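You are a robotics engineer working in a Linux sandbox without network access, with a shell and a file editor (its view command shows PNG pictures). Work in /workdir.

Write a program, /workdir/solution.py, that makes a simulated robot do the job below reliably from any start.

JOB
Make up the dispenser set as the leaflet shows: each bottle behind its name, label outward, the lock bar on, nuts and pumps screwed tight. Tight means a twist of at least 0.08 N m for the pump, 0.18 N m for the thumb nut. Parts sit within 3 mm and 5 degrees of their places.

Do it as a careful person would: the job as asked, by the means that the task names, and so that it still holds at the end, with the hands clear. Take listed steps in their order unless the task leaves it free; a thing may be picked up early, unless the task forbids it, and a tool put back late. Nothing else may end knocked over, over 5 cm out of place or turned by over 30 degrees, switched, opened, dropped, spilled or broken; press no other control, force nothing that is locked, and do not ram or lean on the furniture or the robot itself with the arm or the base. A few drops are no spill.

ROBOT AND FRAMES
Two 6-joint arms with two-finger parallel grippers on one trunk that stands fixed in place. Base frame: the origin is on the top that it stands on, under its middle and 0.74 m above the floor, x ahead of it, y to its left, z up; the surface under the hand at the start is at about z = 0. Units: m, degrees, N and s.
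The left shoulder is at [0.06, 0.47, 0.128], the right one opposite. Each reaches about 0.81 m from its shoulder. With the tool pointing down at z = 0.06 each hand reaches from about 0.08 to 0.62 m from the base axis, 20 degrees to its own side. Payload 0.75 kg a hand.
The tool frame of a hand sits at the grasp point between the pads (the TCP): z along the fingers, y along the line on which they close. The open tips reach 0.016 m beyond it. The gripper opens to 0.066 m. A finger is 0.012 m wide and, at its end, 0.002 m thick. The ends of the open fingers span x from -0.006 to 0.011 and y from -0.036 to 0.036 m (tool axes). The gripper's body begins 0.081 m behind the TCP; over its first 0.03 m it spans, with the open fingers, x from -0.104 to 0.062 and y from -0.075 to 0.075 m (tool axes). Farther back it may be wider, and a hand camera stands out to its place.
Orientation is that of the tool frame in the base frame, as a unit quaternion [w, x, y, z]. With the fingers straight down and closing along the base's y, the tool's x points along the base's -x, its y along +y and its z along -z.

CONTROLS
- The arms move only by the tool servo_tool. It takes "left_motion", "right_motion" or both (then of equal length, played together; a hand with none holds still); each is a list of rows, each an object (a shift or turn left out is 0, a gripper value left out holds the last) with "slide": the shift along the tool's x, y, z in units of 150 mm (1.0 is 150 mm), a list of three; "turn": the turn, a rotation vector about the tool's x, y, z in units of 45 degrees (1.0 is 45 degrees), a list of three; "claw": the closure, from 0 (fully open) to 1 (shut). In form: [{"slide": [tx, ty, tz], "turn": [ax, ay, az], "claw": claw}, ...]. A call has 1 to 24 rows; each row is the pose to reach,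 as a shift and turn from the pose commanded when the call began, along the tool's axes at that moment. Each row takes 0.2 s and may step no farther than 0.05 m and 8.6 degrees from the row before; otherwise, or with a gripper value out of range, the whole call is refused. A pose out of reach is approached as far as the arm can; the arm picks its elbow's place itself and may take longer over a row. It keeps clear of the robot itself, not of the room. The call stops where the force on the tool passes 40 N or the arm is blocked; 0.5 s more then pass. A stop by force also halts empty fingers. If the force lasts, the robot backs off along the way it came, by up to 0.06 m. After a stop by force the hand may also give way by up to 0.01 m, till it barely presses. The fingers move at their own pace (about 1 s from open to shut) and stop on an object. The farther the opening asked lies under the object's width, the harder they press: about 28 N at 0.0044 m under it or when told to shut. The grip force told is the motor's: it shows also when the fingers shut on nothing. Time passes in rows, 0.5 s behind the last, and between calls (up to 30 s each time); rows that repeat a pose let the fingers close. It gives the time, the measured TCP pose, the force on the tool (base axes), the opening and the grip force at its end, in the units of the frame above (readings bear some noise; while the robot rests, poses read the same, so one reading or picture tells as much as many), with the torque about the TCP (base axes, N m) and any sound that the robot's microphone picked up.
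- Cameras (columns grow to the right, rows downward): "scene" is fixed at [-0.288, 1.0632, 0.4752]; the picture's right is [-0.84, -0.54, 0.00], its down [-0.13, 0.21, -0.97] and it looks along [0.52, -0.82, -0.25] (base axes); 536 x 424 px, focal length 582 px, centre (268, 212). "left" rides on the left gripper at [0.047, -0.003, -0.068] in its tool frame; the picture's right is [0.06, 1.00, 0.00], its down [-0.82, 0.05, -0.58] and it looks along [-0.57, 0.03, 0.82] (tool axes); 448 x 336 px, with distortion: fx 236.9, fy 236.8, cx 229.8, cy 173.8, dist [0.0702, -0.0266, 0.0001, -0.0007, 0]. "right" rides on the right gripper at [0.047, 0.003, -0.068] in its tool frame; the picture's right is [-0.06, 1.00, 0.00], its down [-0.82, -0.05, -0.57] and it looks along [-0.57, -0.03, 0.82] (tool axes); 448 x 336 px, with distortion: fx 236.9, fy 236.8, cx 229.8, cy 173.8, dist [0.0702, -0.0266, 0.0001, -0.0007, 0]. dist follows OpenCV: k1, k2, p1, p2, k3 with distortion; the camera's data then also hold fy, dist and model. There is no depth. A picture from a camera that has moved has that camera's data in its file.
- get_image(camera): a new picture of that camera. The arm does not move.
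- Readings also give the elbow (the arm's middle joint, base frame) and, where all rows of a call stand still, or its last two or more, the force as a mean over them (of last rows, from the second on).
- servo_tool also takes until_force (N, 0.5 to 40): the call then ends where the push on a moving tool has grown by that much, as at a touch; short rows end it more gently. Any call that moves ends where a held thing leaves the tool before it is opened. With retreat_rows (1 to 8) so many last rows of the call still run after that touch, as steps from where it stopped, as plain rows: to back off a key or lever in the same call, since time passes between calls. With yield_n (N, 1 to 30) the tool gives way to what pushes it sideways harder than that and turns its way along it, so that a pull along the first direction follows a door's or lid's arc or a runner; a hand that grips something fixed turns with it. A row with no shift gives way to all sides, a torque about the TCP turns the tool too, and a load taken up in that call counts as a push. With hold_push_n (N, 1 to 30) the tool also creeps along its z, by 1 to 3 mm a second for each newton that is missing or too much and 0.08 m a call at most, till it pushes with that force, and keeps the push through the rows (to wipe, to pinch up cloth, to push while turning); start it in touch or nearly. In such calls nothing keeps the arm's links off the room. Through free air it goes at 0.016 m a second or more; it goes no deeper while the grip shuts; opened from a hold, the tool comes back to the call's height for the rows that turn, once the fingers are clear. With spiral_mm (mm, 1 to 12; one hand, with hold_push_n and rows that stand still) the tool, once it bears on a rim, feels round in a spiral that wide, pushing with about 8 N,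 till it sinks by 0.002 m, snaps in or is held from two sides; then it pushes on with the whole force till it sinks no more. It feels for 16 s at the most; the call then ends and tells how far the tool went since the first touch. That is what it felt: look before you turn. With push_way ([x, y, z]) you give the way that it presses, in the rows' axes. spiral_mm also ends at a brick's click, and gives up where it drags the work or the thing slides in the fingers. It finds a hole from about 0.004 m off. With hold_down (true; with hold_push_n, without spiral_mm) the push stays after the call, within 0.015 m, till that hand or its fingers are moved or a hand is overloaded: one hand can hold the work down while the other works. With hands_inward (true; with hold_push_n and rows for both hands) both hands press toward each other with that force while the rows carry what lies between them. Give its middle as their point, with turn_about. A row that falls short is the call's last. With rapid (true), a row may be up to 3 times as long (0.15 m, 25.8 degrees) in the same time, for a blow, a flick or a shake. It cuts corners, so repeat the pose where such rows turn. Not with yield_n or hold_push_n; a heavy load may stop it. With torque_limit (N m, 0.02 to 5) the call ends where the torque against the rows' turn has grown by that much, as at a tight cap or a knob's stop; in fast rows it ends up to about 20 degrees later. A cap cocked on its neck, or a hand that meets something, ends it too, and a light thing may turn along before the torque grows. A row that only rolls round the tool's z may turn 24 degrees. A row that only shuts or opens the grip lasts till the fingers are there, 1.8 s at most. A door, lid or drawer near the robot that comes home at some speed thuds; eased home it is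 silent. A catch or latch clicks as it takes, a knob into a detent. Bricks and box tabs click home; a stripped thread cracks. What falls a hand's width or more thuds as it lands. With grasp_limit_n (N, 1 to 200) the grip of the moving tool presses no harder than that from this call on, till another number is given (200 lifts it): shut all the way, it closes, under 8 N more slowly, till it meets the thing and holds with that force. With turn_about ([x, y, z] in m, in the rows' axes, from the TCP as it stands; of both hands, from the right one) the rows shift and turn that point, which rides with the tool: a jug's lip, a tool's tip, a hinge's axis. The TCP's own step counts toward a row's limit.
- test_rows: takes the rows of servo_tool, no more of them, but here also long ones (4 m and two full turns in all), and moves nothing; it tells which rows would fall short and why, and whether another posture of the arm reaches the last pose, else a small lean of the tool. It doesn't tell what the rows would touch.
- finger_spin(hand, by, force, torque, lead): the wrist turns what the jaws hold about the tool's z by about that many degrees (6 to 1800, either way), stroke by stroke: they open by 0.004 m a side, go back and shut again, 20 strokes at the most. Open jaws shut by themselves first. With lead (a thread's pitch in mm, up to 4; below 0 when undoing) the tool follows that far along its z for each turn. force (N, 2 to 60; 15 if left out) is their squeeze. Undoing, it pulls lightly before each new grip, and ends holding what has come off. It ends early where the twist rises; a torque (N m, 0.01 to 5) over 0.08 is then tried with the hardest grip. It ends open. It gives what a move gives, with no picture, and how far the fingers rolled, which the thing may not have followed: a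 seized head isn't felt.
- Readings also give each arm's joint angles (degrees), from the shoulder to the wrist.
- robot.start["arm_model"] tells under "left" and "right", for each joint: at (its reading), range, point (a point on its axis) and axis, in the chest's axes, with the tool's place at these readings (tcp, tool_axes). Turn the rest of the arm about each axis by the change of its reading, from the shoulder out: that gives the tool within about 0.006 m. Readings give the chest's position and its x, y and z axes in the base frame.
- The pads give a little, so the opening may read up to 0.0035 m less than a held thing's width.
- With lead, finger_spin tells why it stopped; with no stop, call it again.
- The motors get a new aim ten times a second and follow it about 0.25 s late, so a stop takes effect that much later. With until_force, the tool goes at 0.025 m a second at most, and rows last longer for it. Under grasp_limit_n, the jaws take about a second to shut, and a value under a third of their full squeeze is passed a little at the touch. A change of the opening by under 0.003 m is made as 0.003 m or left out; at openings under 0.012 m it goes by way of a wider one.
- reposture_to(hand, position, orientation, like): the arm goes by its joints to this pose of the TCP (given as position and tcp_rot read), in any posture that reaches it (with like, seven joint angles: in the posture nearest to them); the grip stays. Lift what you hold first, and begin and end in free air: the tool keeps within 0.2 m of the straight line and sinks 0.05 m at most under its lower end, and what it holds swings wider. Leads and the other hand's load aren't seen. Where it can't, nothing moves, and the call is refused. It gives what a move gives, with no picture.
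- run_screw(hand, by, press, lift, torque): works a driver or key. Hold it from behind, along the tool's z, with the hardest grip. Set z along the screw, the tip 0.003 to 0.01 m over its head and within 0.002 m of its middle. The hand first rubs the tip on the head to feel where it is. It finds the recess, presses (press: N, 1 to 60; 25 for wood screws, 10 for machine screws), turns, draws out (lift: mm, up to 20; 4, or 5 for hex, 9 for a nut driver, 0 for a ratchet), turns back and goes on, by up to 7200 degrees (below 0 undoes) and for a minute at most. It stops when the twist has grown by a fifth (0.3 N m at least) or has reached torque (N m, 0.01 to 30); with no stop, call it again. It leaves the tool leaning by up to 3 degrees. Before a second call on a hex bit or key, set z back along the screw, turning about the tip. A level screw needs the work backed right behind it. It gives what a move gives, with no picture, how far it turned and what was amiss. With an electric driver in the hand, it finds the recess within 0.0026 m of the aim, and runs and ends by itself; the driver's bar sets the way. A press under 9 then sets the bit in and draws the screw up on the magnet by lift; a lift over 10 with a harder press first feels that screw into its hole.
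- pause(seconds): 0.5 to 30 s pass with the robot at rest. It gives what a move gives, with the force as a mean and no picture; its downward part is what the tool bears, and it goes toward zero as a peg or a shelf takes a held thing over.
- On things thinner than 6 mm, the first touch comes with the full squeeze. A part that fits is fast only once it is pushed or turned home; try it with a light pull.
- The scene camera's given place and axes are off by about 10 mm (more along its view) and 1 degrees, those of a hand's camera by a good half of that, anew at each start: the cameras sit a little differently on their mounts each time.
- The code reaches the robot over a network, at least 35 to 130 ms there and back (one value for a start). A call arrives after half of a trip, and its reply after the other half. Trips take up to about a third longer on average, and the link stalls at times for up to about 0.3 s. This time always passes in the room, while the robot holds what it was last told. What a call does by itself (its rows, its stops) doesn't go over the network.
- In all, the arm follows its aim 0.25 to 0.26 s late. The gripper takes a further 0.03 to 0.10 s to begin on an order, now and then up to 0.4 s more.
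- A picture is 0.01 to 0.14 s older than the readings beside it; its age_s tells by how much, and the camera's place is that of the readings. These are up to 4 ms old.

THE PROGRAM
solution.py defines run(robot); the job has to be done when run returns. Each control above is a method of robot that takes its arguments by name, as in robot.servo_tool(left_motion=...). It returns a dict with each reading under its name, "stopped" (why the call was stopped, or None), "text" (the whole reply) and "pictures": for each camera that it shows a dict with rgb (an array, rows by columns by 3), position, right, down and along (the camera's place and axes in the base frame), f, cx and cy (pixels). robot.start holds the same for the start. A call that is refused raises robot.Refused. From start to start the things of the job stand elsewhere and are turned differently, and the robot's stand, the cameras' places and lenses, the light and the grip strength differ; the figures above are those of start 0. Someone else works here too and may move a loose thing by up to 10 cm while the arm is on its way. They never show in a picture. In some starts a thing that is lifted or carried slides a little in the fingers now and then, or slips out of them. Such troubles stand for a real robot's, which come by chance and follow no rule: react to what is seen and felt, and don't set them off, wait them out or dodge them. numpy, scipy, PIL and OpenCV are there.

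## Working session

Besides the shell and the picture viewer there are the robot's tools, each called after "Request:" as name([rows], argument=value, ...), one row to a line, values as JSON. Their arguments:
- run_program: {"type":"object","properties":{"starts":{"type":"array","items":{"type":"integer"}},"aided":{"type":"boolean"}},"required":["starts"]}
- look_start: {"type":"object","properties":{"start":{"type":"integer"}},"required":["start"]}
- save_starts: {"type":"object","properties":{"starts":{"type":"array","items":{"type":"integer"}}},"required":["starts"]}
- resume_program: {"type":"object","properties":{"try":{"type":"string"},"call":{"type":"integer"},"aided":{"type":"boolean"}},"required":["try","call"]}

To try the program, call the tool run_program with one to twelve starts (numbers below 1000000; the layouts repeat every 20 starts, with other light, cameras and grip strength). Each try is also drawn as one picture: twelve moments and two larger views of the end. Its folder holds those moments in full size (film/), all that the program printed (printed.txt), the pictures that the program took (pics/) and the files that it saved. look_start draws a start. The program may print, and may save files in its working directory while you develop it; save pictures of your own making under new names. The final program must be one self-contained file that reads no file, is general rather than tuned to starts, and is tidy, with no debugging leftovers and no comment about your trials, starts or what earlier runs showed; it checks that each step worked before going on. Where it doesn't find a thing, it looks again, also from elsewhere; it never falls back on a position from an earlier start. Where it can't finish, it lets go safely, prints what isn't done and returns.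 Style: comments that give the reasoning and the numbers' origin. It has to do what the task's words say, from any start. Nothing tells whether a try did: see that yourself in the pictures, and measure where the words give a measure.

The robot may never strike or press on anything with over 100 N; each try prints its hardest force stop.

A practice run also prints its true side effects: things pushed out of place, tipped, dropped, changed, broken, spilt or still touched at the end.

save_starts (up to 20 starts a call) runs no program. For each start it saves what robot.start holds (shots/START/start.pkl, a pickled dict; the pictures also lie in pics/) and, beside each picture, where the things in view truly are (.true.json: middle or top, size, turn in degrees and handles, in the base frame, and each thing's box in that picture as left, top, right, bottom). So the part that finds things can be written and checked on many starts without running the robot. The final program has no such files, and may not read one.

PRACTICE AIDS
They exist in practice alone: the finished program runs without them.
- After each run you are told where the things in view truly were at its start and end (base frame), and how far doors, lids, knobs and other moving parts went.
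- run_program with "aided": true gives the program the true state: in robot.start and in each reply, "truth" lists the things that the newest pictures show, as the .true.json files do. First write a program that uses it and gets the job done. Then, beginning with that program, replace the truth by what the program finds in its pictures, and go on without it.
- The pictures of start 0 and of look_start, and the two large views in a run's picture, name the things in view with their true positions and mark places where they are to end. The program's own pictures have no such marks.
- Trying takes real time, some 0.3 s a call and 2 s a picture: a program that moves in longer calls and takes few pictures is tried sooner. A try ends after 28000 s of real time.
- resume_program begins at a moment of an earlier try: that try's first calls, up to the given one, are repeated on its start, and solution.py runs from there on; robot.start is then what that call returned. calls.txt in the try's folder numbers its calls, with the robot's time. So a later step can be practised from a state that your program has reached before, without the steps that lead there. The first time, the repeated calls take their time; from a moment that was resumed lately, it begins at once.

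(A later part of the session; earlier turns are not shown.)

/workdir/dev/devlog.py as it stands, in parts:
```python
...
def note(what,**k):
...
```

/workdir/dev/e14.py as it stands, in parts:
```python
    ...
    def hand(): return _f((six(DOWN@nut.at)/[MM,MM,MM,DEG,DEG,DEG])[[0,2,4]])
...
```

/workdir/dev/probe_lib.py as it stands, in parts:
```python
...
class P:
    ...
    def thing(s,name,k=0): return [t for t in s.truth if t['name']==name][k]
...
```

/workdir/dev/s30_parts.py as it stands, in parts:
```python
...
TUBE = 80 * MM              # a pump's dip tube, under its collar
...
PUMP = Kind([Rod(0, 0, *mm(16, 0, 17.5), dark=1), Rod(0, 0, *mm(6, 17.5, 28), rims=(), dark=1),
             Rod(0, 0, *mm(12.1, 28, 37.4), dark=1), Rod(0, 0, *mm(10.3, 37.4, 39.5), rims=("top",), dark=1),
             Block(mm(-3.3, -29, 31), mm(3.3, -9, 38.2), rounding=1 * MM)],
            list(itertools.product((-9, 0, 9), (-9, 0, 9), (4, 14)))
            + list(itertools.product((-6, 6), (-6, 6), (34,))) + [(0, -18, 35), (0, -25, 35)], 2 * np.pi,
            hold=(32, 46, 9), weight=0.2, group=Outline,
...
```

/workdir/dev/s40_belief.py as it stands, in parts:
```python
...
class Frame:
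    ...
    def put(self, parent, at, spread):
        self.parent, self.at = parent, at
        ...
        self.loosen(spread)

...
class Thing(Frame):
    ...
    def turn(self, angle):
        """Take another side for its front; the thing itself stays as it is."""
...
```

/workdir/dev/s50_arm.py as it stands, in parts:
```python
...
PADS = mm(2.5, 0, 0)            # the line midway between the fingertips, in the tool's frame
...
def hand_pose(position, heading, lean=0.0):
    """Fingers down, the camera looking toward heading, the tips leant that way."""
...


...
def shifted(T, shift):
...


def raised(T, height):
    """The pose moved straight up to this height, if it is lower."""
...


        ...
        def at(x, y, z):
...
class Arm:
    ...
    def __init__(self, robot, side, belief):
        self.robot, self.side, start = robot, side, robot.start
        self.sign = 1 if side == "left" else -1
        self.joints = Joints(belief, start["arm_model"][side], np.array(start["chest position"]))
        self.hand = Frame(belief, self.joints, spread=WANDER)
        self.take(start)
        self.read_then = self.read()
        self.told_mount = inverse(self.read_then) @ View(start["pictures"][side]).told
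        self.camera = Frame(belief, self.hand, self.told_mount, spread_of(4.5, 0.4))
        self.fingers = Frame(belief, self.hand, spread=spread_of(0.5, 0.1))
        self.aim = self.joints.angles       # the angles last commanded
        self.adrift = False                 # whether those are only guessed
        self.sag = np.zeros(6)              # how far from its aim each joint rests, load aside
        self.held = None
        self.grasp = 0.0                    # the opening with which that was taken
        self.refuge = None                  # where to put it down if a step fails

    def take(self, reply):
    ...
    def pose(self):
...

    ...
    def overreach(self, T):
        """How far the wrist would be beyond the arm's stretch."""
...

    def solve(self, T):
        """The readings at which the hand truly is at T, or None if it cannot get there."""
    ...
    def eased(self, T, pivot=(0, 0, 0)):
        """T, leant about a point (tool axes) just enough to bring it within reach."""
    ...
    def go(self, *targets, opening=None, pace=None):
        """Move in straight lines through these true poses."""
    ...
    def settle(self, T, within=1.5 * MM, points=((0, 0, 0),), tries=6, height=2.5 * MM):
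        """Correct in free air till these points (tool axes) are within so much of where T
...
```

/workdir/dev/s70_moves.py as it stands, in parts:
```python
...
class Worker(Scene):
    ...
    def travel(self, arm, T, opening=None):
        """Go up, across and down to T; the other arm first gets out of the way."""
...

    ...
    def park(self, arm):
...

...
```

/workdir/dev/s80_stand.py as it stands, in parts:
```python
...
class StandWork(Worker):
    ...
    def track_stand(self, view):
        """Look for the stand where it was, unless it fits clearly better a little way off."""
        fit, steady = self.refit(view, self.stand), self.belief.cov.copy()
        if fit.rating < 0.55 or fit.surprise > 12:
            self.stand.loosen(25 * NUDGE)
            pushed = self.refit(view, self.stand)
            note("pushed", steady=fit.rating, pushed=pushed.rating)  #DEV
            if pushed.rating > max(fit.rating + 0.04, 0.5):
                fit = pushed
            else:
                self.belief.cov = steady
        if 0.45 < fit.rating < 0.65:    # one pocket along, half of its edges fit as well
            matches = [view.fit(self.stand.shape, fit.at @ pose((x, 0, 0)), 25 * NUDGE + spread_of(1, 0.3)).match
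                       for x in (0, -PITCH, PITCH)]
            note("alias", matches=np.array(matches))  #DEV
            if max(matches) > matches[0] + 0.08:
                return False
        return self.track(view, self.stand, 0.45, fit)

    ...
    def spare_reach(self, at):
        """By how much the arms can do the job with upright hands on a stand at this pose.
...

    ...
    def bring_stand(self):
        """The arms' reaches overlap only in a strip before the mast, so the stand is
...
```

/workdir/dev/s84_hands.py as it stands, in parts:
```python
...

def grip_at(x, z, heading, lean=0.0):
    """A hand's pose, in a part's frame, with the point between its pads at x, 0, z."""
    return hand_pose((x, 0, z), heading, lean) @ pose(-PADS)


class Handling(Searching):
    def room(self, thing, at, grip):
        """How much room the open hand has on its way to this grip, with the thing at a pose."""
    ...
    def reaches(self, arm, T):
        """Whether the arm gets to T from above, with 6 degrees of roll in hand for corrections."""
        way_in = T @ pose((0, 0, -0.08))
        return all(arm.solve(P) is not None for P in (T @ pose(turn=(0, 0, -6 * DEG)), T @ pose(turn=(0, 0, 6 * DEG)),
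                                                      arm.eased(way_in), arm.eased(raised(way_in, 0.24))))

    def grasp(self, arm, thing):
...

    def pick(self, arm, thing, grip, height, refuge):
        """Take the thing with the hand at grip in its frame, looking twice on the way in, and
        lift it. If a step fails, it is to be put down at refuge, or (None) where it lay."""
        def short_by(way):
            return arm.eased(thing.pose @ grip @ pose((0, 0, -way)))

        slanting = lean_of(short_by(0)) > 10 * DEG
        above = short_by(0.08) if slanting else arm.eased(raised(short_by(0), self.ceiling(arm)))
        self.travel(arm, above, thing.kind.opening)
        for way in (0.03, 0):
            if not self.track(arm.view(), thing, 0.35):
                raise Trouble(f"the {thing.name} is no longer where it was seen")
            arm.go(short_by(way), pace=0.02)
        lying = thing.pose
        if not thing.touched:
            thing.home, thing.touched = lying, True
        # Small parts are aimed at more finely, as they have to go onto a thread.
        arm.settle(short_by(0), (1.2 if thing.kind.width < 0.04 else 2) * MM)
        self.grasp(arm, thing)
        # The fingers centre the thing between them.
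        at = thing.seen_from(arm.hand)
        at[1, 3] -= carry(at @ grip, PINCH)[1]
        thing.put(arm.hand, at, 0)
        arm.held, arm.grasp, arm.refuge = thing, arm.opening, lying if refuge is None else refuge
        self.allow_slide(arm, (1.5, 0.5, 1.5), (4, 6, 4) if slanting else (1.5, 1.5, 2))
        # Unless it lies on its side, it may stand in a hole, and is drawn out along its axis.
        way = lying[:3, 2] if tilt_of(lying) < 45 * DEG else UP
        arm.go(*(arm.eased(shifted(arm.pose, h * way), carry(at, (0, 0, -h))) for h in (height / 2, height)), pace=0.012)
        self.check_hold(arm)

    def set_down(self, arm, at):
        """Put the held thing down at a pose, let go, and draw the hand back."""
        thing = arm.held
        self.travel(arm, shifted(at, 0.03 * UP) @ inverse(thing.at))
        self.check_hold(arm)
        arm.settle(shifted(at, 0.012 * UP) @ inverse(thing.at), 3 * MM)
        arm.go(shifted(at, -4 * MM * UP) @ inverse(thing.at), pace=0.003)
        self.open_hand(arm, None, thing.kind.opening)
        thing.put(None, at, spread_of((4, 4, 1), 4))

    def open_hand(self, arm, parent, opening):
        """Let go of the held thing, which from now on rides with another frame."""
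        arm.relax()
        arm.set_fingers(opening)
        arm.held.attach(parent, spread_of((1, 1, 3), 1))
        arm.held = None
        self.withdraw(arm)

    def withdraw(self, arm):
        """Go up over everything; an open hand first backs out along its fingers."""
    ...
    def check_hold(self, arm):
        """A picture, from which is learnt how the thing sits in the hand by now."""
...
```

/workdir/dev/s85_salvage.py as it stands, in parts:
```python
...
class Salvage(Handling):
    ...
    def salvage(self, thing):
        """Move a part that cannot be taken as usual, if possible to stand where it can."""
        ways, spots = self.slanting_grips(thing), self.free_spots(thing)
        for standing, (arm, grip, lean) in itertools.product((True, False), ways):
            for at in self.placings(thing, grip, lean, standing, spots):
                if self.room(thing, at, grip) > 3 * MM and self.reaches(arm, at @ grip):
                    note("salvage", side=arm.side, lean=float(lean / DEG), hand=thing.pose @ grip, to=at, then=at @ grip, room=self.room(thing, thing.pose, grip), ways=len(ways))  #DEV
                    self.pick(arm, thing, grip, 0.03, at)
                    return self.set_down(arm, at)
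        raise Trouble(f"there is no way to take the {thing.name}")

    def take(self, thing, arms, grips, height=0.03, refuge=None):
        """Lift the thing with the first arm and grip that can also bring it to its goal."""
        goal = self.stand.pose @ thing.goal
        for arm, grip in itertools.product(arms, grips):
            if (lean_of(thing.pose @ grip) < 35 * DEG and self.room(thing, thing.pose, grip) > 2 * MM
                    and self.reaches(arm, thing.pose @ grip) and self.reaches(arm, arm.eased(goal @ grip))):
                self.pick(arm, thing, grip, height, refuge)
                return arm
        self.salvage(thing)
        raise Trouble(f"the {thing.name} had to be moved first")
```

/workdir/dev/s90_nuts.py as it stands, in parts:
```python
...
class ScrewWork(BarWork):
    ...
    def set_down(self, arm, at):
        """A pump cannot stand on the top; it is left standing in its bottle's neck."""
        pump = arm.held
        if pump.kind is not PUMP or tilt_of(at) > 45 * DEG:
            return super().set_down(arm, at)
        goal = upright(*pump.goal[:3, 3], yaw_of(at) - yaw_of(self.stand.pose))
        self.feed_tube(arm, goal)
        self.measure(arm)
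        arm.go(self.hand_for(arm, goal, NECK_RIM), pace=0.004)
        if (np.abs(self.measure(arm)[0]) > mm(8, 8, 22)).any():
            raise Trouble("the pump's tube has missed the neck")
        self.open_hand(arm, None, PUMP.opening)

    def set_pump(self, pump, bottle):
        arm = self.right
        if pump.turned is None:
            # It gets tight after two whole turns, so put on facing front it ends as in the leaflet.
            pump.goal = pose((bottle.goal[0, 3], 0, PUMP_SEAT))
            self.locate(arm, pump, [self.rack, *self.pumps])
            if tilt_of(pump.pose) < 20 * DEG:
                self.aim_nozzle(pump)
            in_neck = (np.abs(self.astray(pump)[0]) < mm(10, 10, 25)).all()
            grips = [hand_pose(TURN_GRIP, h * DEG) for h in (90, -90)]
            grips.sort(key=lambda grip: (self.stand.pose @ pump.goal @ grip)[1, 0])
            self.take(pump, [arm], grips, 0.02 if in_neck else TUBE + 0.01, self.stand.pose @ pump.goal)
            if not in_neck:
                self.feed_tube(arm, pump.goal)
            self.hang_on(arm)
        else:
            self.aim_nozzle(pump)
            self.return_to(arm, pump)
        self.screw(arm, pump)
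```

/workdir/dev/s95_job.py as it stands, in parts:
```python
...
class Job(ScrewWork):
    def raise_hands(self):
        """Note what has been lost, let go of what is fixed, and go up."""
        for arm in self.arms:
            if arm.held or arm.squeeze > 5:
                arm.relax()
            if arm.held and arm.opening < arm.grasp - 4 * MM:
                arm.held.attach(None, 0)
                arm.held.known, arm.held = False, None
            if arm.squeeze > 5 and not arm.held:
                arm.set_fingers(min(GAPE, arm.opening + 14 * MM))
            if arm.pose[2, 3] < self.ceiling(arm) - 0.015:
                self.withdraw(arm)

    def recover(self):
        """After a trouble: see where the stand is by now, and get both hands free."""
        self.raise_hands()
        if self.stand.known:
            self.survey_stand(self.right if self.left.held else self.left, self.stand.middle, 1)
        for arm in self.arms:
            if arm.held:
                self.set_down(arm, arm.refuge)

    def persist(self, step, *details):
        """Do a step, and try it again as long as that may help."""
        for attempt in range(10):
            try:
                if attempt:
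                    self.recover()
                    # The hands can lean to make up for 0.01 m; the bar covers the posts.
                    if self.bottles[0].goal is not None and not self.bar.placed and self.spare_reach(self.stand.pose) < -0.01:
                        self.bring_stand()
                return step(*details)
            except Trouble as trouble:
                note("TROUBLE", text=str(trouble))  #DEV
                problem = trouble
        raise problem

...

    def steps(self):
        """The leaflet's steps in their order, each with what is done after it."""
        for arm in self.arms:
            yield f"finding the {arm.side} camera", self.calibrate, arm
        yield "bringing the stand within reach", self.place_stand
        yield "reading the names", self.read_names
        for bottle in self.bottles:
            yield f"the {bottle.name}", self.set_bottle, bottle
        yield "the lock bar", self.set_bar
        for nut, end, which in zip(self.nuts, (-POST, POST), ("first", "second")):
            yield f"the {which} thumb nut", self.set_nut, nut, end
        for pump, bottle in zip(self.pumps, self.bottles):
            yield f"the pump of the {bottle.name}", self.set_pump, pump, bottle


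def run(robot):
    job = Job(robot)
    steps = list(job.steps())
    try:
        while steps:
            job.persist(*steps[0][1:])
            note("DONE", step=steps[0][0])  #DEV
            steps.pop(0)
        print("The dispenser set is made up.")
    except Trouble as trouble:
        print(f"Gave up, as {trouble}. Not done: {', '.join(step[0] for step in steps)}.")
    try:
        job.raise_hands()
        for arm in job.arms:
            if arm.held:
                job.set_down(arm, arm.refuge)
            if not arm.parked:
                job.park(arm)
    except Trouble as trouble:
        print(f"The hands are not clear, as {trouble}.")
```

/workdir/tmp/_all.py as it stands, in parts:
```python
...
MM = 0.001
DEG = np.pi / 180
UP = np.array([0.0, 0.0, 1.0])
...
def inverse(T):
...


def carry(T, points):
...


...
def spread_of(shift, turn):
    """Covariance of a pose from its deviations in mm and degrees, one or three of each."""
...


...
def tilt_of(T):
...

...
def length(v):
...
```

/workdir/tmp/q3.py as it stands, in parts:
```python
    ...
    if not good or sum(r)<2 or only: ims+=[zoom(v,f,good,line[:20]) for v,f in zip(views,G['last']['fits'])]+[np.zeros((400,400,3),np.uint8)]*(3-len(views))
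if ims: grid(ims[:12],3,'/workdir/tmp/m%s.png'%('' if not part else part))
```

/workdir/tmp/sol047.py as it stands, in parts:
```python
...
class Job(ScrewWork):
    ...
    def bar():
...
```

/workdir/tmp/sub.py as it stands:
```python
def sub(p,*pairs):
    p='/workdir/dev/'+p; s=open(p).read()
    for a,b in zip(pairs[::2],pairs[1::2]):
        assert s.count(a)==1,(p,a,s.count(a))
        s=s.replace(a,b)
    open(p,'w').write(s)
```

```bash
cd /workdir && cat > tmp/ed50.py <<'EOF'
import sys; sys.path.insert(0,'/workdir/tmp')
from sub import sub
sub('s50_arm.py', '''        self.refuge = None                  # where to put it down if a step fails
''','''        self.refuges = []                   # where to put it down if a step fails
''')
sub('s84_hands.py', '''def grip_at(x, z, heading, lean=0.0):
    """A hand's pose, in a part's frame, with the point between its pads at x, 0, z."""
    return hand_pose((x, 0, z), heading, lean) @ pose(-PADS)
''','''def grip_at(x, z, heading):
    """A hand's pose, in a part's frame, with the point between its pads at x, 0, z."""
    return hand_pose((x, 0, z), heading) @ pose(-PADS)
''',
'''        """Whether the arm gets to T from above, with 6 degrees of roll in hand for corrections."""
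        way_in = T @ pose((0, 0, -0.08))
        return all(arm.solve(P) is not None for P in (T @ pose(turn=(0, 0, -6 * DEG)), T @ pose(turn=(0, 0, 6 * DEG)),
                                                      arm.eased(way_in), arm.eased(raised(way_in, 0.24))))
''','''        """Whether the arm gets to T from above, with 6 degrees of roll in hand for corrections."""
        way_in = T @ pose((0, 0, -0.08))
        rolled = [T @ pose(turn=(0, 0, turn * DEG)) for turn in (-6, 6)]
        return all(arm.solve(P) is not None for P in (*rolled, arm.eased(way_in), arm.eased(raised(way_in, 0.24))))
''',
'''    def pick(self, arm, thing, grip, height, refuge):
        """Take the thing with the hand at grip in its frame, looking twice on the way in, and
        lift it. If a step fails, it is to be put down at refuge, or (None) where it lay."""
''','''    def pick(self, arm, thing, grip, height, refuges):
        """Take the thing with the hand at grip in its frame, looking twice on the way in, and
        lift it. If a step fails, it is to be put down at one of refuges, or else where it lay."""
''',
'''        arm.held, arm.grasp, arm.refuge = thing, arm.opening, lying if refuge is None else refuge
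''','''        arm.held, arm.grasp, arm.refuges = thing, arm.opening, [*refuges, lying]
''',
'''        arm.go(*(arm.eased(shifted(arm.pose, h * way), carry(at, (0, 0, -h))) for h in (height / 2, height)), pace=0.012)
''','''        lifts = [arm.eased(shifted(arm.pose, h * way), carry(at, (0, 0, -h))) for h in (height / 2, height)]
        arm.go(*lifts, pace=0.012)
''',
'''        thing = arm.held
        self.travel(arm, shifted(at, 0.03 * UP) @ inverse(thing.at))
        self.check_hold(arm)
        arm.settle(shifted(at, 0.012 * UP) @ inverse(thing.at), 3 * MM)
        arm.go(shifted(at, -4 * MM * UP) @ inverse(thing.at), pace=0.003)
        self.open_hand(arm, None, thing.kind.opening)
        thing.put(None, at, spread_of((4, 4, 1), 4))
''','''        thing = arm.held

        def over(height):
            return arm.eased(shifted(at, height * UP) @ inverse(thing.at), carry(thing.at, thing.kind.middle))

        self.travel(arm, over(0.03))
        self.check_hold(arm)
        arm.settle(over(0.012), 3 * MM)
        arm.go(over(-4 * MM), pace=0.003)
        self.open_hand(arm, None, thing.kind.opening)
        thing.put(None, at, spread_of((4, 4, 1), 4))

    def put_away(self, arm):
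        """Free the hand. Each time this fails, the next of the refuges has its turn."""
        arm.refuges.append(arm.refuges.pop(0))
        self.set_down(arm, arm.refuges[-1])
''')
sub('s85_salvage.py', '''                if self.room(thing, at, grip) > 3 * MM and self.reaches(arm, at @ grip):
''','''                # The thing will not lie in the hand just as planned, so some reach is kept spare.
                if (arm.overreach(at @ grip) < -0.01 and self.room(thing, at, grip) > 3 * MM
                        and self.reaches(arm, at @ grip)):
''',
'''                    self.pick(arm, thing, grip, 0.03, at)
                    return self.set_down(arm, at)
''','''                    self.pick(arm, thing, grip, 0.03, [at, at])
                    return self.put_away(arm)
''',
'''height=0.03, refuge=None):''','''height=0.03, refuges=()):''',
'''self.pick(arm, thing, grip, height, refuge)''','''self.pick(arm, thing, grip, height, refuges)''')
sub('s90_nuts.py', '''        """A pump cannot stand on the top; it is left standing in its bottle's neck."""
        pump = arm.held
        if pump.kind is not PUMP or tilt_of(at) > 45 * DEG:
''','''        """A pump cannot stand on the top, but it can be left in its bottle's neck."""
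        pump = arm.held
        if pump.kind is not PUMP or length(at[:3, 3] - carry(self.stand.pose, pump.goal[:3, 3])) > 0.05:
''',
'''0.02 if in_neck else TUBE + 0.01, self.stand.pose @ pump.goal)''','''0.02 if in_neck else TUBE + 0.01, [self.stand.pose @ pump.goal] * 2)''')
sub('s95_job.py', '''                self.set_down(arm, arm.refuge)

    def persist''','''                self.put_away(arm)

    def persist''',
'''                    # The hands can lean to make up for 0.01 m; the bar covers the posts.
                    if self.bottles[0].goal is not None and not self.bar.placed and self.spare_reach(self.stand.pose) < -0.01:
                        self.bring_stand()
''','',
'''        for arm in self.arms:
            if arm.held:
                self.put_away(arm)
''','''        for arm in self.arms:
            if arm.held:
                self.put_away(arm)
        # The hands can lean to make up for 0.01 m of reach. Under the bar, the posts cannot be taken.
        if self.bottles[0].goal is not None and not self.bar.placed and self.spare_reach(self.stand.pose) < -0.01:
            self.bring_stand()
''',
'''    def steps(self):''','''    def stand_back(self):
        self.raise_hands()
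        for arm in self.arms:
            if arm.held:
                self.put_away(arm)
            if not arm.parked:
                self.park(arm)

    def steps(self):''',
'''        job.raise_hands()
        for arm in job.arms:
            if arm.held:
                job.set_down(arm, arm.refuge)
            if not arm.parked:
                job.park(arm)
''','''        job.persist(job.stand_back)
''')
EOF
python3 tmp/ed50.py && grep -n "alias" runs/049_start10*/dev.txt | awk '{print $1,$2,$3,$4,$5,$6,$7}' | head -70; grep -h "alias" runs/04[5-9]*/dev.txt | wc -l
```

```text
runs/049_start100/dev.txt:193:147 alias {'matches': [0.4947, 0.2218, 0.317]} 
runs/049_start100/dev.txt:201:150 alias {'matches': [0.4308, 0.2371, 0.3561]} 
runs/049_start100/dev.txt:209:153 alias {'matches': [0.4462, 0.2202, 0.3593]} 
runs/049_start100/dev.txt:216:156 alias {'matches': [0.497, 0.2554, 0.3389]} 
runs/049_start100/dev.txt:224:159 alias {'matches': [0.4284, 0.2759, 0.4458]} 
runs/049_start100/dev.txt:231:162 alias {'matches': [0.4154, 0.2379, 0.4251]} 
runs/049_start100/dev.txt:241:168 alias {'matches': [0.5985, 0.3388, 0.517]} 
runs/049_start100/dev.txt:372:276 alias {'matches': [0.4465, 0.3188, 0.2732]} 
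runs/049_start100/dev.txt:396:288 alias {'matches': [0.4328, 0.2195, 0.2087]} 
runs/049_start100/dev.txt:405:291 alias {'matches': [0.42, 0.2831, 0.2988]} 
runs/049_start100/dev.txt:412:294 alias {'matches': [0.4341, 0.1877, 0.3803]} 
runs/049_start100/dev.txt:422:300 alias {'matches': [0.4266, 0.35, 0.3849]} 
runs/049_start100/dev.txt:486:350 alias {'matches': [0.3093, 0.3216, 0.2686]} 
runs/049_start100/dev.txt:494:353 alias {'matches': [0.3178, 0.3078, 0.2702]} 
runs/049_start100/dev.txt:515:364 alias {'matches': [0.316, 0.247, 0.2745]} 
runs/049_start100/dev.txt:582:414 alias {'matches': [0.5797, 0.3911, 0.5022]} 
runs/049_start100/dev.txt:592:419 alias {'matches': [0.5519, 0.3576, 0.384]} 
runs/049_start100/dev.txt:600:422 alias {'matches': [0.5233, 0.316, 0.3578]} 
runs/049_start100/dev.txt:606:424 alias {'matches': [0.527, 0.3433, 0.3742]} 
runs/049_start100/dev.txt:611:425 alias {'matches': [0.5084, 0.3459, 0.3733]} 
runs/049_start100/dev.txt:697:509 alias {'matches': [0.5511, 0.441, 0.3614]} 
runs/049_start100/dev.txt:805:605 alias {'matches': [0.5417, 0.5077, 0.3456]} 
runs/049_start100/dev.txt:815:610 alias {'matches': [0.4962, 0.4434, 0.3118]} 
runs/049_start100/dev.txt:823:613 alias {'matches': [0.4882, 0.3388, 0.3044]} 
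runs/049_start100/dev.txt:830:615 alias {'matches': [0.467, 0.281, 0.3005]} 
runs/049_start100/dev.txt:836:616 alias {'matches': [0.4692, 0.2841, 0.304]} 
runs/049_start102/dev.txt:33: 27 alias {'matches': [0.5744, 0.357, 0.8582]}
runs/049_start102/dev.txt:147:112 alias {'matches': [0.5227, 0.3087, 0.4535]} 
runs/049_start102/dev.txt:263:202 alias {'matches': [0.4538, 0.2633, 0.3378]} 
runs/049_start102/dev.txt:271:205 alias {'matches': [0.4706, 0.231, 0.3604]} 
runs/049_start102/dev.txt:282:210 alias {'matches': [0.4416, 0.3062, 0.3285]} 
runs/049_start102/dev.txt:290:213 alias {'matches': [0.5036, 0.3564, 0.4841]} 
runs/049_start102/dev.txt:299:219 alias {'matches': [0.5549, 0.3441, 0.5178]} 
runs/049_start102/dev.txt:360:266 alias {'matches': [0.455, 0.2575, 0.2646]} 
runs/049_start102/dev.txt:369:269 alias {'matches': [0.4387, 0.227, 0.2484]} 
runs/049_start102/dev.txt:381:276 alias {'matches': [0.4282, 0.2576, 0.2719]} 
runs/049_start102/dev.txt:389:279 alias {'matches': [0.4114, 0.27, 0.2863]} 
runs/049_start102/dev.txt:398:282 alias {'matches': [0.4302, 0.2608, 0.3349]} 
runs/049_start102/dev.txt:405:285 alias {'matches': [0.428, 0.2654, 0.3937]} 
runs/049_start102/dev.txt:415:291 alias {'matches': [0.4521, 0.3224, 0.3824]} 
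runs/049_start102/dev.txt:481:342 alias {'matches': [0.3182, 0.34, 0.2476]} 
runs/049_start102/dev.txt:490:345 alias {'matches': [0.2874, 0.3387, 0.2493]} 
runs/049_start102/dev.txt:492:346 alias {'matches': [0.6441, 0.4075, 0.3983]} 
runs/049_start102/dev.txt:504:352 alias {'matches': [0.2864, 0.3821, 0.2988]} 
runs/049_start102/dev.txt:525:364 alias {'matches': [0.5979, 0.3867, 0.3854]} 
runs/049_start102/dev.txt:528:364 alias {'matches': [0.5148, 0.4938, 0.4408]} 
runs/049_start102/dev.txt:647:468 alias {'matches': [0.5438, 0.3781, 0.4797]} 
runs/049_start102/dev.txt:656:472 alias {'matches': [0.5304, 0.3899, 0.4559]} 
runs/049_start102/dev.txt:665:476 alias {'matches': [0.5067, 0.3619, 0.4436]} 
runs/049_start102/dev.txt:672:478 alias {'matches': [0.5106, 0.3609, 0.4163]} 
runs/049_start102/dev.txt:678:479 alias {'matches': [0.5078, 0.3712, 0.426]} 
runs/049_start102/dev.txt:821:615 alias {'matches': [0.53, 0.411, 0.3486]} 
runs/049_start102/dev.txt:832:621 alias {'matches': [0.5284, 0.4042, 0.3483]} 
runs/049_start102/dev.txt:843:628 alias {'matches': [0.5382, 0.3375, 0.3325]} 
runs/049_start102/dev.txt:849:630 alias {'matches': [0.5322, 0.3371, 0.3048]} 
runs/049_start102/dev.txt:855:631 alias {'matches': [0.5425, 0.3426, 0.3085]} 
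runs/049_start102/dev.txt:992:757 alias {'matches': [0.5832, 0.5658, 0.4152]} 
runs/049_start102/dev.txt:1056:798 alias {'matches': [0.4773, 0.3464, 0.4308]} 
runs/049_start102/dev.txt:1068:805 alias {'matches': [0.4361, 0.3164, 0.385]} 
runs/049_start102/dev.txt:1075:807 alias {'matches': [0.4477, 0.33, 0.4166]} 
runs/049_start102/dev.txt:1081:808 alias {'matches': [0.4517, 0.3261, 0.4162]} 
runs/049_start102/dev.txt:1167:887 alias {'matches': [0.6321, 0.447, 0.402]} 
runs/049_start102/dev.txt:1177:893 alias {'matches': [0.5913, 0.418, 0.3795]} 
runs/049_start102/dev.txt:1219:925 alias {'matches': [0.5003, 0.3698, 0.4361]} 
runs/049_start102/dev.txt:1230:931 alias {'matches': [0.4581, 0.3836, 0.4194]} 
runs/049_start102/dev.txt:1237:933 alias {'matches': [0.4807, 0.4244, 0.4503]} 
runs/049_start102/dev.txt:1243:934 alias {'matches': [0.4898, 0.4276, 0.4439]} 
runs/049_start102/dev.txt:1364:1044 alias {'matches': [0.5768, 0.43, 0.3682]} 
runs/049_start102/dev.txt:1375:1051 alias {'matches': [0.5837, 0.419, 0.3466]} 
runs/049_start102/dev.txt:1385:1056 alias {'matches': [0.4776, 0.365, 0.3306]} 
73
```

```bash
cd /workdir && cat > tmp/ed51.py <<'EOF'
import sys; sys.path.insert(0,'/workdir/tmp')
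from sub import sub
sub('s85_salvage.py','0.03, [at, at])','0.03, [at])')
sub('s90_nuts.py','[self.stand.pose @ pump.goal] * 2)','[self.stand.pose @ pump.goal])')
sub('s80_stand.py','''            note("alias", matches=np.array(matches))  #DEV
            if max(matches) > matches[0] + 0.08:
                return False
''','''            if max(matches) > max(matches[0] + 0.08, 0.6):
                note("alias", matches=np.array(matches))  #DEV
                return False
''')
EOF
python3 tmp/ed51.py && python3 build.py && cat tmp/sm.sh
```

```text
2416 lines
#!/bin/bash
# summary of a run: tmp/sm.sh RUN [from] [to] [width]
awk -v a=${2:-0} -v b=${3:-99999} '$1>=a && $1<=b' /workdir/runs/$1/dev.txt | grep -E "INJECTED|TROUBLE|trouble|hunted|salvage|DONE|left the tool|alias|real|Error|REFUSED" | sed -e "s/'//g" -e 's/{text: //' -e 's/{step: //' -e 's/{name: //' -e 's/the left arm was stopped: injected/inj/' -e 's/the right arm was stopped: injected/inj/' | grep -v "TROUBLE inj" | cut -c1-${4:-260}
```

Request:
run_program(starts=[200,201,202,203,204,205,206,207,208,209])

```text
start 200: the program ran to its end; ended at 1221 s after 554 calls; force stops 0; side effects: none; picture: runs/050_start200/film.png
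truly, at the start (base frame, m): dispenser stand middle [0.373, 0.031, 0.064], turned -15.0 degrees; shampoo bottle middle [0.365, 0.382, 0.068], turned -88.0 degrees; conditioner bottle middle [0.465, 0.386, 0.068], turned -88.0 degrees; body wash bottle middle [0.265, 0.377, 0.068], turned -88.0 degrees; lock bar middle [0.384, -0.241, 0.024], turned -1.0 degrees; pump middle [0.291, -0.329, 0.074], turned -91.0 degrees; pump middle [0.376, -0.33, 0.074], turned -91.0 degrees; pump middle [0.461, -0.332, 0.074], turned -91.0 degrees; thumb nut middle [0.318, 0.295, 0.016], turned 2.0 degrees; thumb nut middle [0.418, 0.299, 0.016], turned 2.0 degrees; blue pump tray middle [0.383, -0.286, 0.047], turned -91.0 degrees; blue bottle tray middle [0.366, 0.347, 0.007], turned -88.0 degrees; dispenser leaflet middle [0.691, -0.036, 0.133], turned -85.0 degrees
truly, at the end (base frame, m): dispenser stand middle [0.224, 0.003, 0.064], turned 7.0 degrees; shampoo bottle middle [0.157, -0.006, 0.074], turned 7.0 degrees; conditioner bottle middle [0.223, 0.003, 0.074], turned 7.0 degrees; body wash bottle middle [0.289, 0.012, 0.074], turned 8.0 degrees; lock bar middle [0.224, 0.002, 0.112], turned 7.0 degrees; pump middle [0.29, -0.329, 0.074], turned -91.0 degrees; pump middle [0.379, -0.444, 0.013], turned -118.0 degrees; pump middle [0.461, -0.332, 0.074], turned -91.0 degrees; thumb nut middle [0.345, 0.019, 0.125], turned -62.0 degrees; thumb nut middle [0.103, -0.012, 0.125], turned -76.0 degrees; blue bottle tray middle [0.366, 0.347, 0.007], turned -88.0 degrees; blue pump tray middle [0.383, -0.286, 0.047], turned -91.0 degrees; spindle middle [0.295, 0.64, 0.056], turned 0.0 degrees; divider middle [0.185, 0.643, 0.044], turned -90.0 degrees; spindle middle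 [0.295, 0.69, 0.056], turned 0.0 degrees; divider middle [0.185, 0.691, 0.044], turned -90.0 degrees
Gave up, as the right hand cannot reach [ 0.204 -0.277  0.212]. Not done: the pump of the shampoo bottle, the pump of the conditioner bottle, the pump of the body wash bottle.
The hands are not clear, as the right hand cannot reach [ 0.204 -0.277  0.212].

start 201: the program ran to its end; ended at 1272 s after 739 calls; force stops 0; side effects: none; picture: runs/050_start201/film.png
truly, at the start (base frame, m): dispenser stand middle [0.319, 0.011, 0.064], turned -6.0 degrees; shampoo bottle middle [0.38, 0.36, 0.068], turned -92.0 degrees; conditioner bottle middle [0.48, 0.356, 0.068], turned -92.0 degrees; body wash bottle middle [0.28, 0.364, 0.068], turned -92.0 degrees; lock bar middle [0.377, -0.172, 0.024], turned -8.0 degrees; pump middle [0.274, -0.249, 0.074], turned -98.0 degrees; pump middle [0.358, -0.26, 0.074], turned -98.0 degrees; pump middle [0.443, -0.271, 0.074], turned -98.0 degrees; thumb nut middle [0.327, 0.277, 0.016], turned -2.0 degrees; thumb nut middle [0.427, 0.273, 0.016], turned -2.0 degrees; blue pump tray middle [0.371, -0.216, 0.047], turned -98.0 degrees; blue bottle tray middle [0.379, 0.325, 0.007], turned -92.0 degrees; dispenser leaflet middle [0.684, 0.057, 0.133], turned -91.0 degrees
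truly, at the end (base frame, m): dispenser stand middle [0.208, -0.008, 0.064], turned 7.0 degrees; shampoo bottle middle [0.143, -0.016, 0.074], turned 6.0 degrees; conditioner bottle middle [0.208, -0.008, 0.074], turned 5.0 degrees; body wash bottle middle [0.274, 0.0, 0.074], turned 5.0 degrees; lock bar middle [0.208, -0.009, 0.112], turned 7.0 degrees; pump middle [0.274, -0.006, 0.1], turned -2.0 degrees; pump middle [0.209, -0.014, 0.1], turned 6.0 degrees; pump middle [0.144, -0.023, 0.1], turned 8.0 degrees; thumb nut middle [0.087, -0.024, 0.125], turned -87.0 degrees; thumb nut middle [0.329, 0.008, 0.125], turned -77.0 degrees; blue pump tray middle [0.371, -0.216, 0.047], turned -98.0 degrees; blue bottle tray middle [0.379, 0.325, 0.007], turned -92.0 degrees
The dispenser set is made up.

start 202: the program ran to its end; ended at 1261 s after 711 calls; force stops 0; side effects: none; picture: runs/050_start202/film.png
truly, at the start (base frame, m): dispenser stand middle [0.334, 0.048, 0.064], turned 0.0 degrees; shampoo bottle middle [0.345, 0.354, 0.068], turned -80.0 degrees; conditioner bottle middle [0.443, 0.37, 0.068], turned -80.0 degrees; body wash bottle middle [0.246, 0.337, 0.068], turned -80.0 degrees; lock bar middle [0.37, -0.178, 0.024], turned -7.0 degrees; pump middle [0.268, -0.256, 0.074], turned -97.0 degrees; pump middle [0.353, -0.267, 0.074], turned -97.0 degrees; pump middle [0.437, -0.277, 0.074], turned -97.0 degrees; thumb nut middle [0.31, 0.261, 0.016], turned 10.0 degrees; thumb nut middle [0.408, 0.278, 0.016], turned 10.0 degrees; blue pump tray middle [0.365, -0.223, 0.047], turned -97.0 degrees; blue bottle tray middle [0.35, 0.319, 0.007], turned -80.0 degrees; dispenser leaflet middle [0.698, -0.009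, 0.133], turned -83.0 degrees
truly, at the end (base frame, m): dispenser stand middle [0.216, 0.013, 0.064], turned 14.0 degrees; shampoo bottle middle [0.152, -0.004, 0.074], turned 13.0 degrees; conditioner bottle middle [0.216, 0.013, 0.074], turned 13.0 degrees; body wash bottle middle [0.28, 0.029, 0.074], turned 13.0 degrees; lock bar middle [0.216, 0.012, 0.112], turned 14.0 degrees; pump middle [0.217, 0.006, 0.1], turned 5.0 degrees; pump middle [0.282, 0.023, 0.1], turned 14.0 degrees; pump middle [0.149, -0.009, 0.1], turned -30.0 degrees; thumb nut middle [0.098, -0.018, 0.125], turned -51.0 degrees; thumb nut middle [0.334, 0.043, 0.125], turned -59.0 degrees; blue pump tray middle [0.365, -0.223, 0.047], turned -97.0 degrees; blue bottle tray middle [0.35, 0.319, 0.007], turned -80.0 degrees
The dispenser set is made up.

start 203: the program ran to its end; ended at 1205 s after 702 calls; force stops 0; side effects: none; picture: runs/050_start203/film.png
truly, at the start (base frame, m): dispenser stand middle [0.352, 0.051, 0.064], turned -176.0 degrees; shampoo bottle middle [0.349, 0.391, 0.068], turned -72.0 degrees; conditioner bottle middle [0.444, 0.422, 0.068], turned -72.0 degrees; body wash bottle middle [0.254, 0.36, 0.068], turned -72.0 degrees; lock bar middle [0.386, -0.247, 0.024], turned -1.0 degrees; pump middle [0.292, -0.335, 0.074], turned -91.0 degrees; pump middle [0.377, -0.337, 0.074], turned -91.0 degrees; thumb nut middle [0.328, 0.295, 0.016], turned 18.0 degrees; thumb nut middle [0.423, 0.326, 0.016], turned 18.0 degrees; blue bottle tray middle [0.36, 0.358, 0.007], turned -72.0 degrees; blue pump tray middle [0.385, -0.292, 0.047], turned -91.0 degrees; dispenser leaflet middle [0.685, 0.013, 0.133], turned -99.0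 degrees
truly, at the end (base frame, m): dispenser stand middle [0.211, 0.01, 0.064], turned -166.0 degrees; shampoo bottle middle [0.275, 0.025, 0.074], turned -168.0 degrees; conditioner bottle middle [0.211, 0.01, 0.074], turned -168.0 degrees; body wash bottle middle [0.146, -0.006, 0.074], turned -168.0 degrees; lock bar middle [0.211, 0.009, 0.112], turned 14.0 degrees; pump middle [0.147, 0.001, 0.1], turned 173.0 degrees; pump middle [0.275, 0.032, 0.1], turned 179.0 degrees; pump middle [0.209, 0.016, 0.1], turned -167.0 degrees; thumb nut middle [0.329, 0.038, 0.125], turned -53.0 degrees; thumb nut middle [0.092, -0.019, 0.125], turned -68.0 degrees; blue pump tray middle [0.385, -0.292, 0.047], turned -91.0 degrees; blue bottle tray middle [0.36, 0.358, 0.007], turned -72.0 degrees
The dispenser set is made up.

start 204: the program ran to its end; ended at 1419 s after 824 calls; force stops 0; side effects: none; picture: runs/050_start204/film.png
truly, at the start (base frame, m): dispenser stand middle [0.397, 0.026, 0.064], turned -111.0 degrees; shampoo bottle middle [0.363, 0.393, 0.068], turned -86.0 degrees; conditioner bottle middle [0.463, 0.401, 0.068], turned -86.0 degrees; body wash bottle middle [0.264, 0.385, 0.068], turned -86.0 degrees; lock bar middle [0.342, -0.236, 0.024], turned 12.0 degrees; pump middle [0.271, -0.343, 0.074], turned -78.0 degrees; pump middle [0.355, -0.325, 0.074], turned -78.0 degrees; pump middle [0.438, -0.307, 0.074], turned -78.0 degrees; thumb nut middle [0.32, 0.305, 0.016], turned 4.0 degrees; thumb nut middle [0.42, 0.312, 0.016], turned 4.0 degrees; blue pump tray middle [0.351, -0.28, 0.047], turned -78.0 degrees; blue bottle tray middle [0.366, 0.358, 0.007], turned -86.0 degrees; dispenser leaflet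 middle [0.656, 0.11, 0.133], turned -92.0 degrees
truly, at the end (base frame, m): dispenser stand middle [0.21, 0.015, 0.064], turned -171.0 degrees; shampoo bottle middle [0.275, 0.025, 0.074], turned -173.0 degrees; conditioner bottle middle [0.21, 0.015, 0.074], turned -173.0 degrees; body wash bottle middle [0.145, 0.005, 0.074], turned -173.0 degrees; lock bar middle [0.21, 0.015, 0.112], turned 9.0 degrees; pump middle [0.276, 0.031, 0.1], turned 177.0 degrees; pump middle [0.209, 0.021, 0.1], turned -173.0 degrees; pump middle [0.15, 0.009, 0.1], turned 128.0 degrees; thumb nut middle [0.331, 0.033, 0.125], turned -86.0 degrees; thumb nut middle [0.09, -0.004, 0.125], turned -72.0 degrees; blue pump tray middle [0.351, -0.28, 0.047], turned -78.0 degrees; blue bottle tray middle [0.366, 0.358, 0.007], turned -86.0 degrees; spindle middle [0.295, 0.64, 0.056], turned 0.0 degrees; divider middle [0.185, 0.643, 0.044], turned -90.0 degrees; spindle middle [0.295, 0.69, 0.056], turned 0.0 degrees; dispenser leaflet middle [0.656, 0.11, 0.133], turned -92.0 degrees
The dispenser set is made up.

start 205: the program ran to its end; ended at 1428 s after 794 calls; force stops 0; side effects: none; picture: runs/050_start205/film.png
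truly, at the start (base frame, m): dispenser stand middle [0.327, 0.06, 0.064], turned 169.0 degrees; shampoo bottle middle [0.361, 0.368, 0.068], turned -97.0 degrees; conditioner bottle middle [0.46, 0.357, 0.068], turned -97.0 degrees; body wash bottle middle [0.261, 0.38, 0.068], turned -97.0 degrees; lock bar middle [0.371, -0.197, 0.024], turned -8.0 degrees; pump middle [0.268, -0.273, 0.074], turned -98.0 degrees; pump middle [0.352, -0.285, 0.074], turned -98.0 degrees; pump middle [0.436, -0.297, 0.074], turned -98.0 degrees; thumb nut middle [0.301, 0.29, 0.016], turned -7.0 degrees; thumb nut middle [0.4, 0.278, 0.016], turned -7.0 degrees; blue pump tray middle [0.365, -0.241, 0.047], turned -98.0 degrees; blue bottle tray middle [0.357, 0.334, 0.007], turned -97.0 degrees; dispenser leaflet middle [0.673, -0.012, 0.133], turned -93.0 degrees
truly, at the end (base frame, m): dispenser stand middle [0.23, 0.006, 0.064], turned -165.0 degrees; shampoo bottle middle [0.294, 0.023, 0.074], turned -166.0 degrees; conditioner bottle middle [0.231, 0.006, 0.074], turned -165.0 degrees; body wash bottle middle [0.167, -0.012, 0.074], turned -166.0 degrees; lock bar middle [0.23, 0.006, 0.112], turned 16.0 degrees; pump middle [0.23, 0.012, 0.1], turned -178.0 degrees; pump middle [0.167, -0.005, 0.1], turned -179.0 degrees; pump middle [0.292, 0.03, 0.1], turned -165.0 degrees; thumb nut middle [0.348, 0.038, 0.125], turned -90.0 degrees; thumb nut middle [0.113, -0.027, 0.125], turned -88.0 degrees; blue pump tray middle [0.365, -0.241, 0.047], turned -98.0 degrees; blue bottle tray middle [0.357, 0.334, 0.007], turned -97.0 degrees
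The dispenser set is made up.

start 206: the program ran to its end; ended at 1632 s after 981 calls; force stops 0; side effects: none; picture: runs/050_start206/film.png
truly, at the start (base frame, m): dispenser stand middle [0.381, 0.096, 0.064], turned 20.0 degrees; shampoo bottle middle [0.381, 0.37, 0.068], turned -102.0 degrees; conditioner bottle middle [0.479, 0.349, 0.068], turned -102.0 degrees; body wash bottle middle [0.283, 0.391, 0.068], turned -102.0 degrees; lock bar middle [0.375, -0.207, 0.024], turned -2.0 degrees; pump middle [0.28, -0.293, 0.074], turned -92.0 degrees; pump middle [0.365, -0.297, 0.074], turned -92.0 degrees; thumb nut middle [0.315, 0.297, 0.016], turned -12.0 degrees; thumb nut middle [0.412, 0.276, 0.016], turned -12.0 degrees; blue pump tray middle [0.373, -0.252, 0.047], turned -92.0 degrees; blue bottle tray middle [0.374, 0.336, 0.007], turned -102.0 degrees; dispenser leaflet middle [0.674, 0.136, 0.133], turned -92.0 degrees
truly, at the end (base frame, m): dispenser stand middle [0.233, 0.018, 0.064], turned 11.0 degrees; shampoo bottle middle [0.168, 0.005, 0.074], turned 11.0 degrees; conditioner bottle middle [0.233, 0.018, 0.074], turned 11.0 degrees; body wash bottle middle [0.297, 0.032, 0.074], turned 11.0 degrees; lock bar middle [0.233, 0.018, 0.112], turned 11.0 degrees; pump middle [0.28, -0.293, 0.074], turned -92.0 degrees; pump middle [0.234, 0.012, 0.105], turned 8.0 degrees; pump middle [0.168, -0.001, 0.1], turned -4.0 degrees; thumb nut middle [0.114, -0.006, 0.125], turned -81.0 degrees; thumb nut middle [0.353, 0.043, 0.125], turned -80.0 degrees; blue pump tray middle [0.373, -0.252, 0.047], turned -92.0 degrees; blue bottle tray middle [0.374, 0.336, 0.007], turned -102.0 degrees; spindle middle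 [0.295, 0.64, 0.056], turned 0.0 degrees; dispenser leaflet middle [0.674, 0.136, 0.133], turned -92.0 degrees
Gave up, as the right arm was stopped: stopped in row 7 (right hand): the arm was blocked; the commanded pose is now th. Not done: the pump of the conditioner bottle, the pump of the body wash bottle.

start 207: the program ran to its end; ended at 1299 s after 744 calls; force stops 0; side effects: none; picture: runs/050_start207/film.png
truly, at the start (base frame, m): dispenser stand middle [0.379, -0.006, 0.064], turned 142.0 degrees; shampoo bottle middle [0.355, 0.347, 0.068], turned -86.0 degrees; conditioner bottle middle [0.455, 0.354, 0.068], turned -86.0 degrees; body wash bottle middle [0.255, 0.339, 0.068], turned -86.0 degrees; lock bar middle [0.382, -0.245, 0.024], turned -6.0 degrees; pump middle [0.281, -0.325, 0.074], turned -96.0 degrees; pump middle [0.366, -0.334, 0.074], turned -96.0 degrees; thumb nut middle [0.311, 0.258, 0.016], turned 4.0 degrees; thumb nut middle [0.411, 0.265, 0.016], turned 4.0 degrees; blue pump tray middle [0.377, -0.29, 0.047], turned -96.0 degrees; blue bottle tray middle [0.358, 0.312, 0.007], turned -86.0 degrees; dispenser leaflet middle [0.679, 0.115, 0.133], turned -92.0 degrees
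truly, at the end (base frame, m): dispenser stand middle [0.217, -0.001, 0.064], turned -166.0 degrees; conditioner bottle middle [0.217, -0.001, 0.074], turned -167.0 degrees; body wash bottle middle [0.153, -0.017, 0.074], turned -168.0 degrees; lock bar middle [0.217, -0.002, 0.112], turned 14.0 degrees; pump middle [0.215, 0.005, 0.1], turned -167.0 degrees; pump middle [0.156, -0.012, 0.1], turned 150.0 degrees; pump middle [0.283, 0.021, 0.1], turned 159.0 degrees; thumb nut middle [0.098, -0.031, 0.125], turned -58.0 degrees; blue pump tray middle [0.377, -0.29, 0.047], turned -96.0 degrees; blue bottle tray middle [0.358, 0.312, 0.007], turned -86.0 degrees; dispenser leaflet middle [0.679, 0.115, 0.133], turned -92.0 degrees
The dispenser set is made up.

start 208: the program ran to its end; ended at 1360 s after 752 calls; force stops 0; side effects: none; picture: runs/050_start208/film.png
truly, at the start (base frame, m): dispenser stand middle [0.373, 0.028, 0.064], turned -148.0 degrees; shampoo bottle middle [0.364, 0.379, 0.068], turned -99.0 degrees; conditioner bottle middle [0.463, 0.364, 0.068], turned -99.0 degrees; body wash bottle middle [0.265, 0.394, 0.068], turned -99.0 degrees; lock bar middle [0.338, -0.231, 0.024], turned 18.0 degrees; pump middle [0.277, -0.344, 0.074], turned -72.0 degrees; pump middle [0.354, -0.336, 0.074], turned 162.0 degrees; pump middle [0.44, -0.293, 0.074], turned -72.0 degrees; thumb nut middle [0.302, 0.303, 0.016], turned -9.0 degrees; thumb nut middle [0.401, 0.288, 0.016], turned -9.0 degrees; blue pump tray middle [0.351, -0.274, 0.047], turned -72.0 degrees; blue bottle tray middle [0.359, 0.345, 0.007], turned -99.0 degrees; dispenser leaflet middle [0.651, -0.053, 0.133], turned -91.0 degrees
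truly, at the end (base frame, m): dispenser stand middle [0.222, 0.012, 0.064], turned -166.0 degrees; shampoo bottle middle [0.286, 0.029, 0.074], turned -168.0 degrees; conditioner bottle middle [0.222, 0.012, 0.074], turned -168.0 degrees; body wash bottle middle [0.158, -0.004, 0.074], turned -167.0 degrees; lock bar middle [0.223, 0.012, 0.112], turned 14.0 degrees; pump middle [0.163, 0.001, 0.1], turned 134.0 degrees; pump middle [0.22, 0.019, 0.1], turned -168.0 degrees; thumb nut middle [0.34, 0.042, 0.125], turned -70.0 degrees; thumb nut middle [0.103, -0.017, 0.125], turned -103.0 degrees; blue pump tray middle [0.351, -0.274, 0.047], turned -72.0 degrees; blue bottle tray middle [0.359, 0.345, 0.007], turned -99.0 degrees; spindle middle [0.295, 0.64, 0.056], turned 0.0 degrees; divider middle [0.185, 0.643, 0.044], turned -90.0 degrees; spindle middle [0.295, 0.69, 0.056], turned 0.0 degrees; dispenser leaflet middle [0.651, -0.053, 0.133], turned -91.0 degrees; divider middle [0.185, 0.691, 0.044], turned -90.0 degrees
The dispenser set is made up.

start 209: the program ran to its end; ended at 1277 s after 756 calls; force stops 0; side effects: none; picture: runs/050_start209/film.png
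truly, at the start (base frame, m): dispenser stand middle [0.37, 0.033, 0.064], turned -177.0 degrees; shampoo bottle middle [0.343, 0.361, 0.068], turned -100.0 degrees; conditioner bottle middle [0.441, 0.343, 0.068], turned -100.0 degrees; body wash bottle middle [0.244, 0.379, 0.068], turned -100.0 degrees; lock bar middle [0.375, -0.118, 0.024], turned -6.0 degrees; pump middle [0.275, -0.198, 0.074], turned -96.0 degrees; pump middle [0.347, -0.188, 0.074], turned -63.0 degrees; pump middle [0.444, -0.215, 0.074], turned -96.0 degrees; thumb nut middle [0.279, 0.286, 0.016], turned -10.0 degrees; thumb nut middle [0.377, 0.268, 0.016], turned -10.0 degrees; blue pump tray middle [0.371, -0.162, 0.047], turned -96.0 degrees; blue bottle tray middle [0.337, 0.326, 0.007], turned -100.0 degrees; dispenser leaflet middle [0.689, -0.02, 0.133], turned -88.0 degrees
truly, at the end (base frame, m): dispenser stand middle [0.216, 0.019, 0.064], turned -166.0 degrees; conditioner bottle middle [0.216, 0.019, 0.074], turned -168.0 degrees; body wash bottle middle [0.152, 0.003, 0.074], turned -168.0 degrees; lock bar middle [0.216, 0.018, 0.112], turned 14.0 degrees; pump middle [0.152, 0.01, 0.1], turned 180.0 degrees; pump middle [0.214, 0.025, 0.1], turned -162.0 degrees; pump middle [0.28, 0.041, 0.1], turned -178.0 degrees; thumb nut middle [0.334, 0.048, 0.125], turned -112.0 degrees; thumb nut middle [0.098, -0.01, 0.125], turned -87.0 degrees; blue bottle tray middle [0.337, 0.326, 0.007], turned -100.0 degrees; blue pump tray middle [0.371, -0.162, 0.047], turned -96.0 degrees; spindle middle [0.295, 0.64, 0.056], turned 0.0 degrees
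The dispenser set is made up.
```

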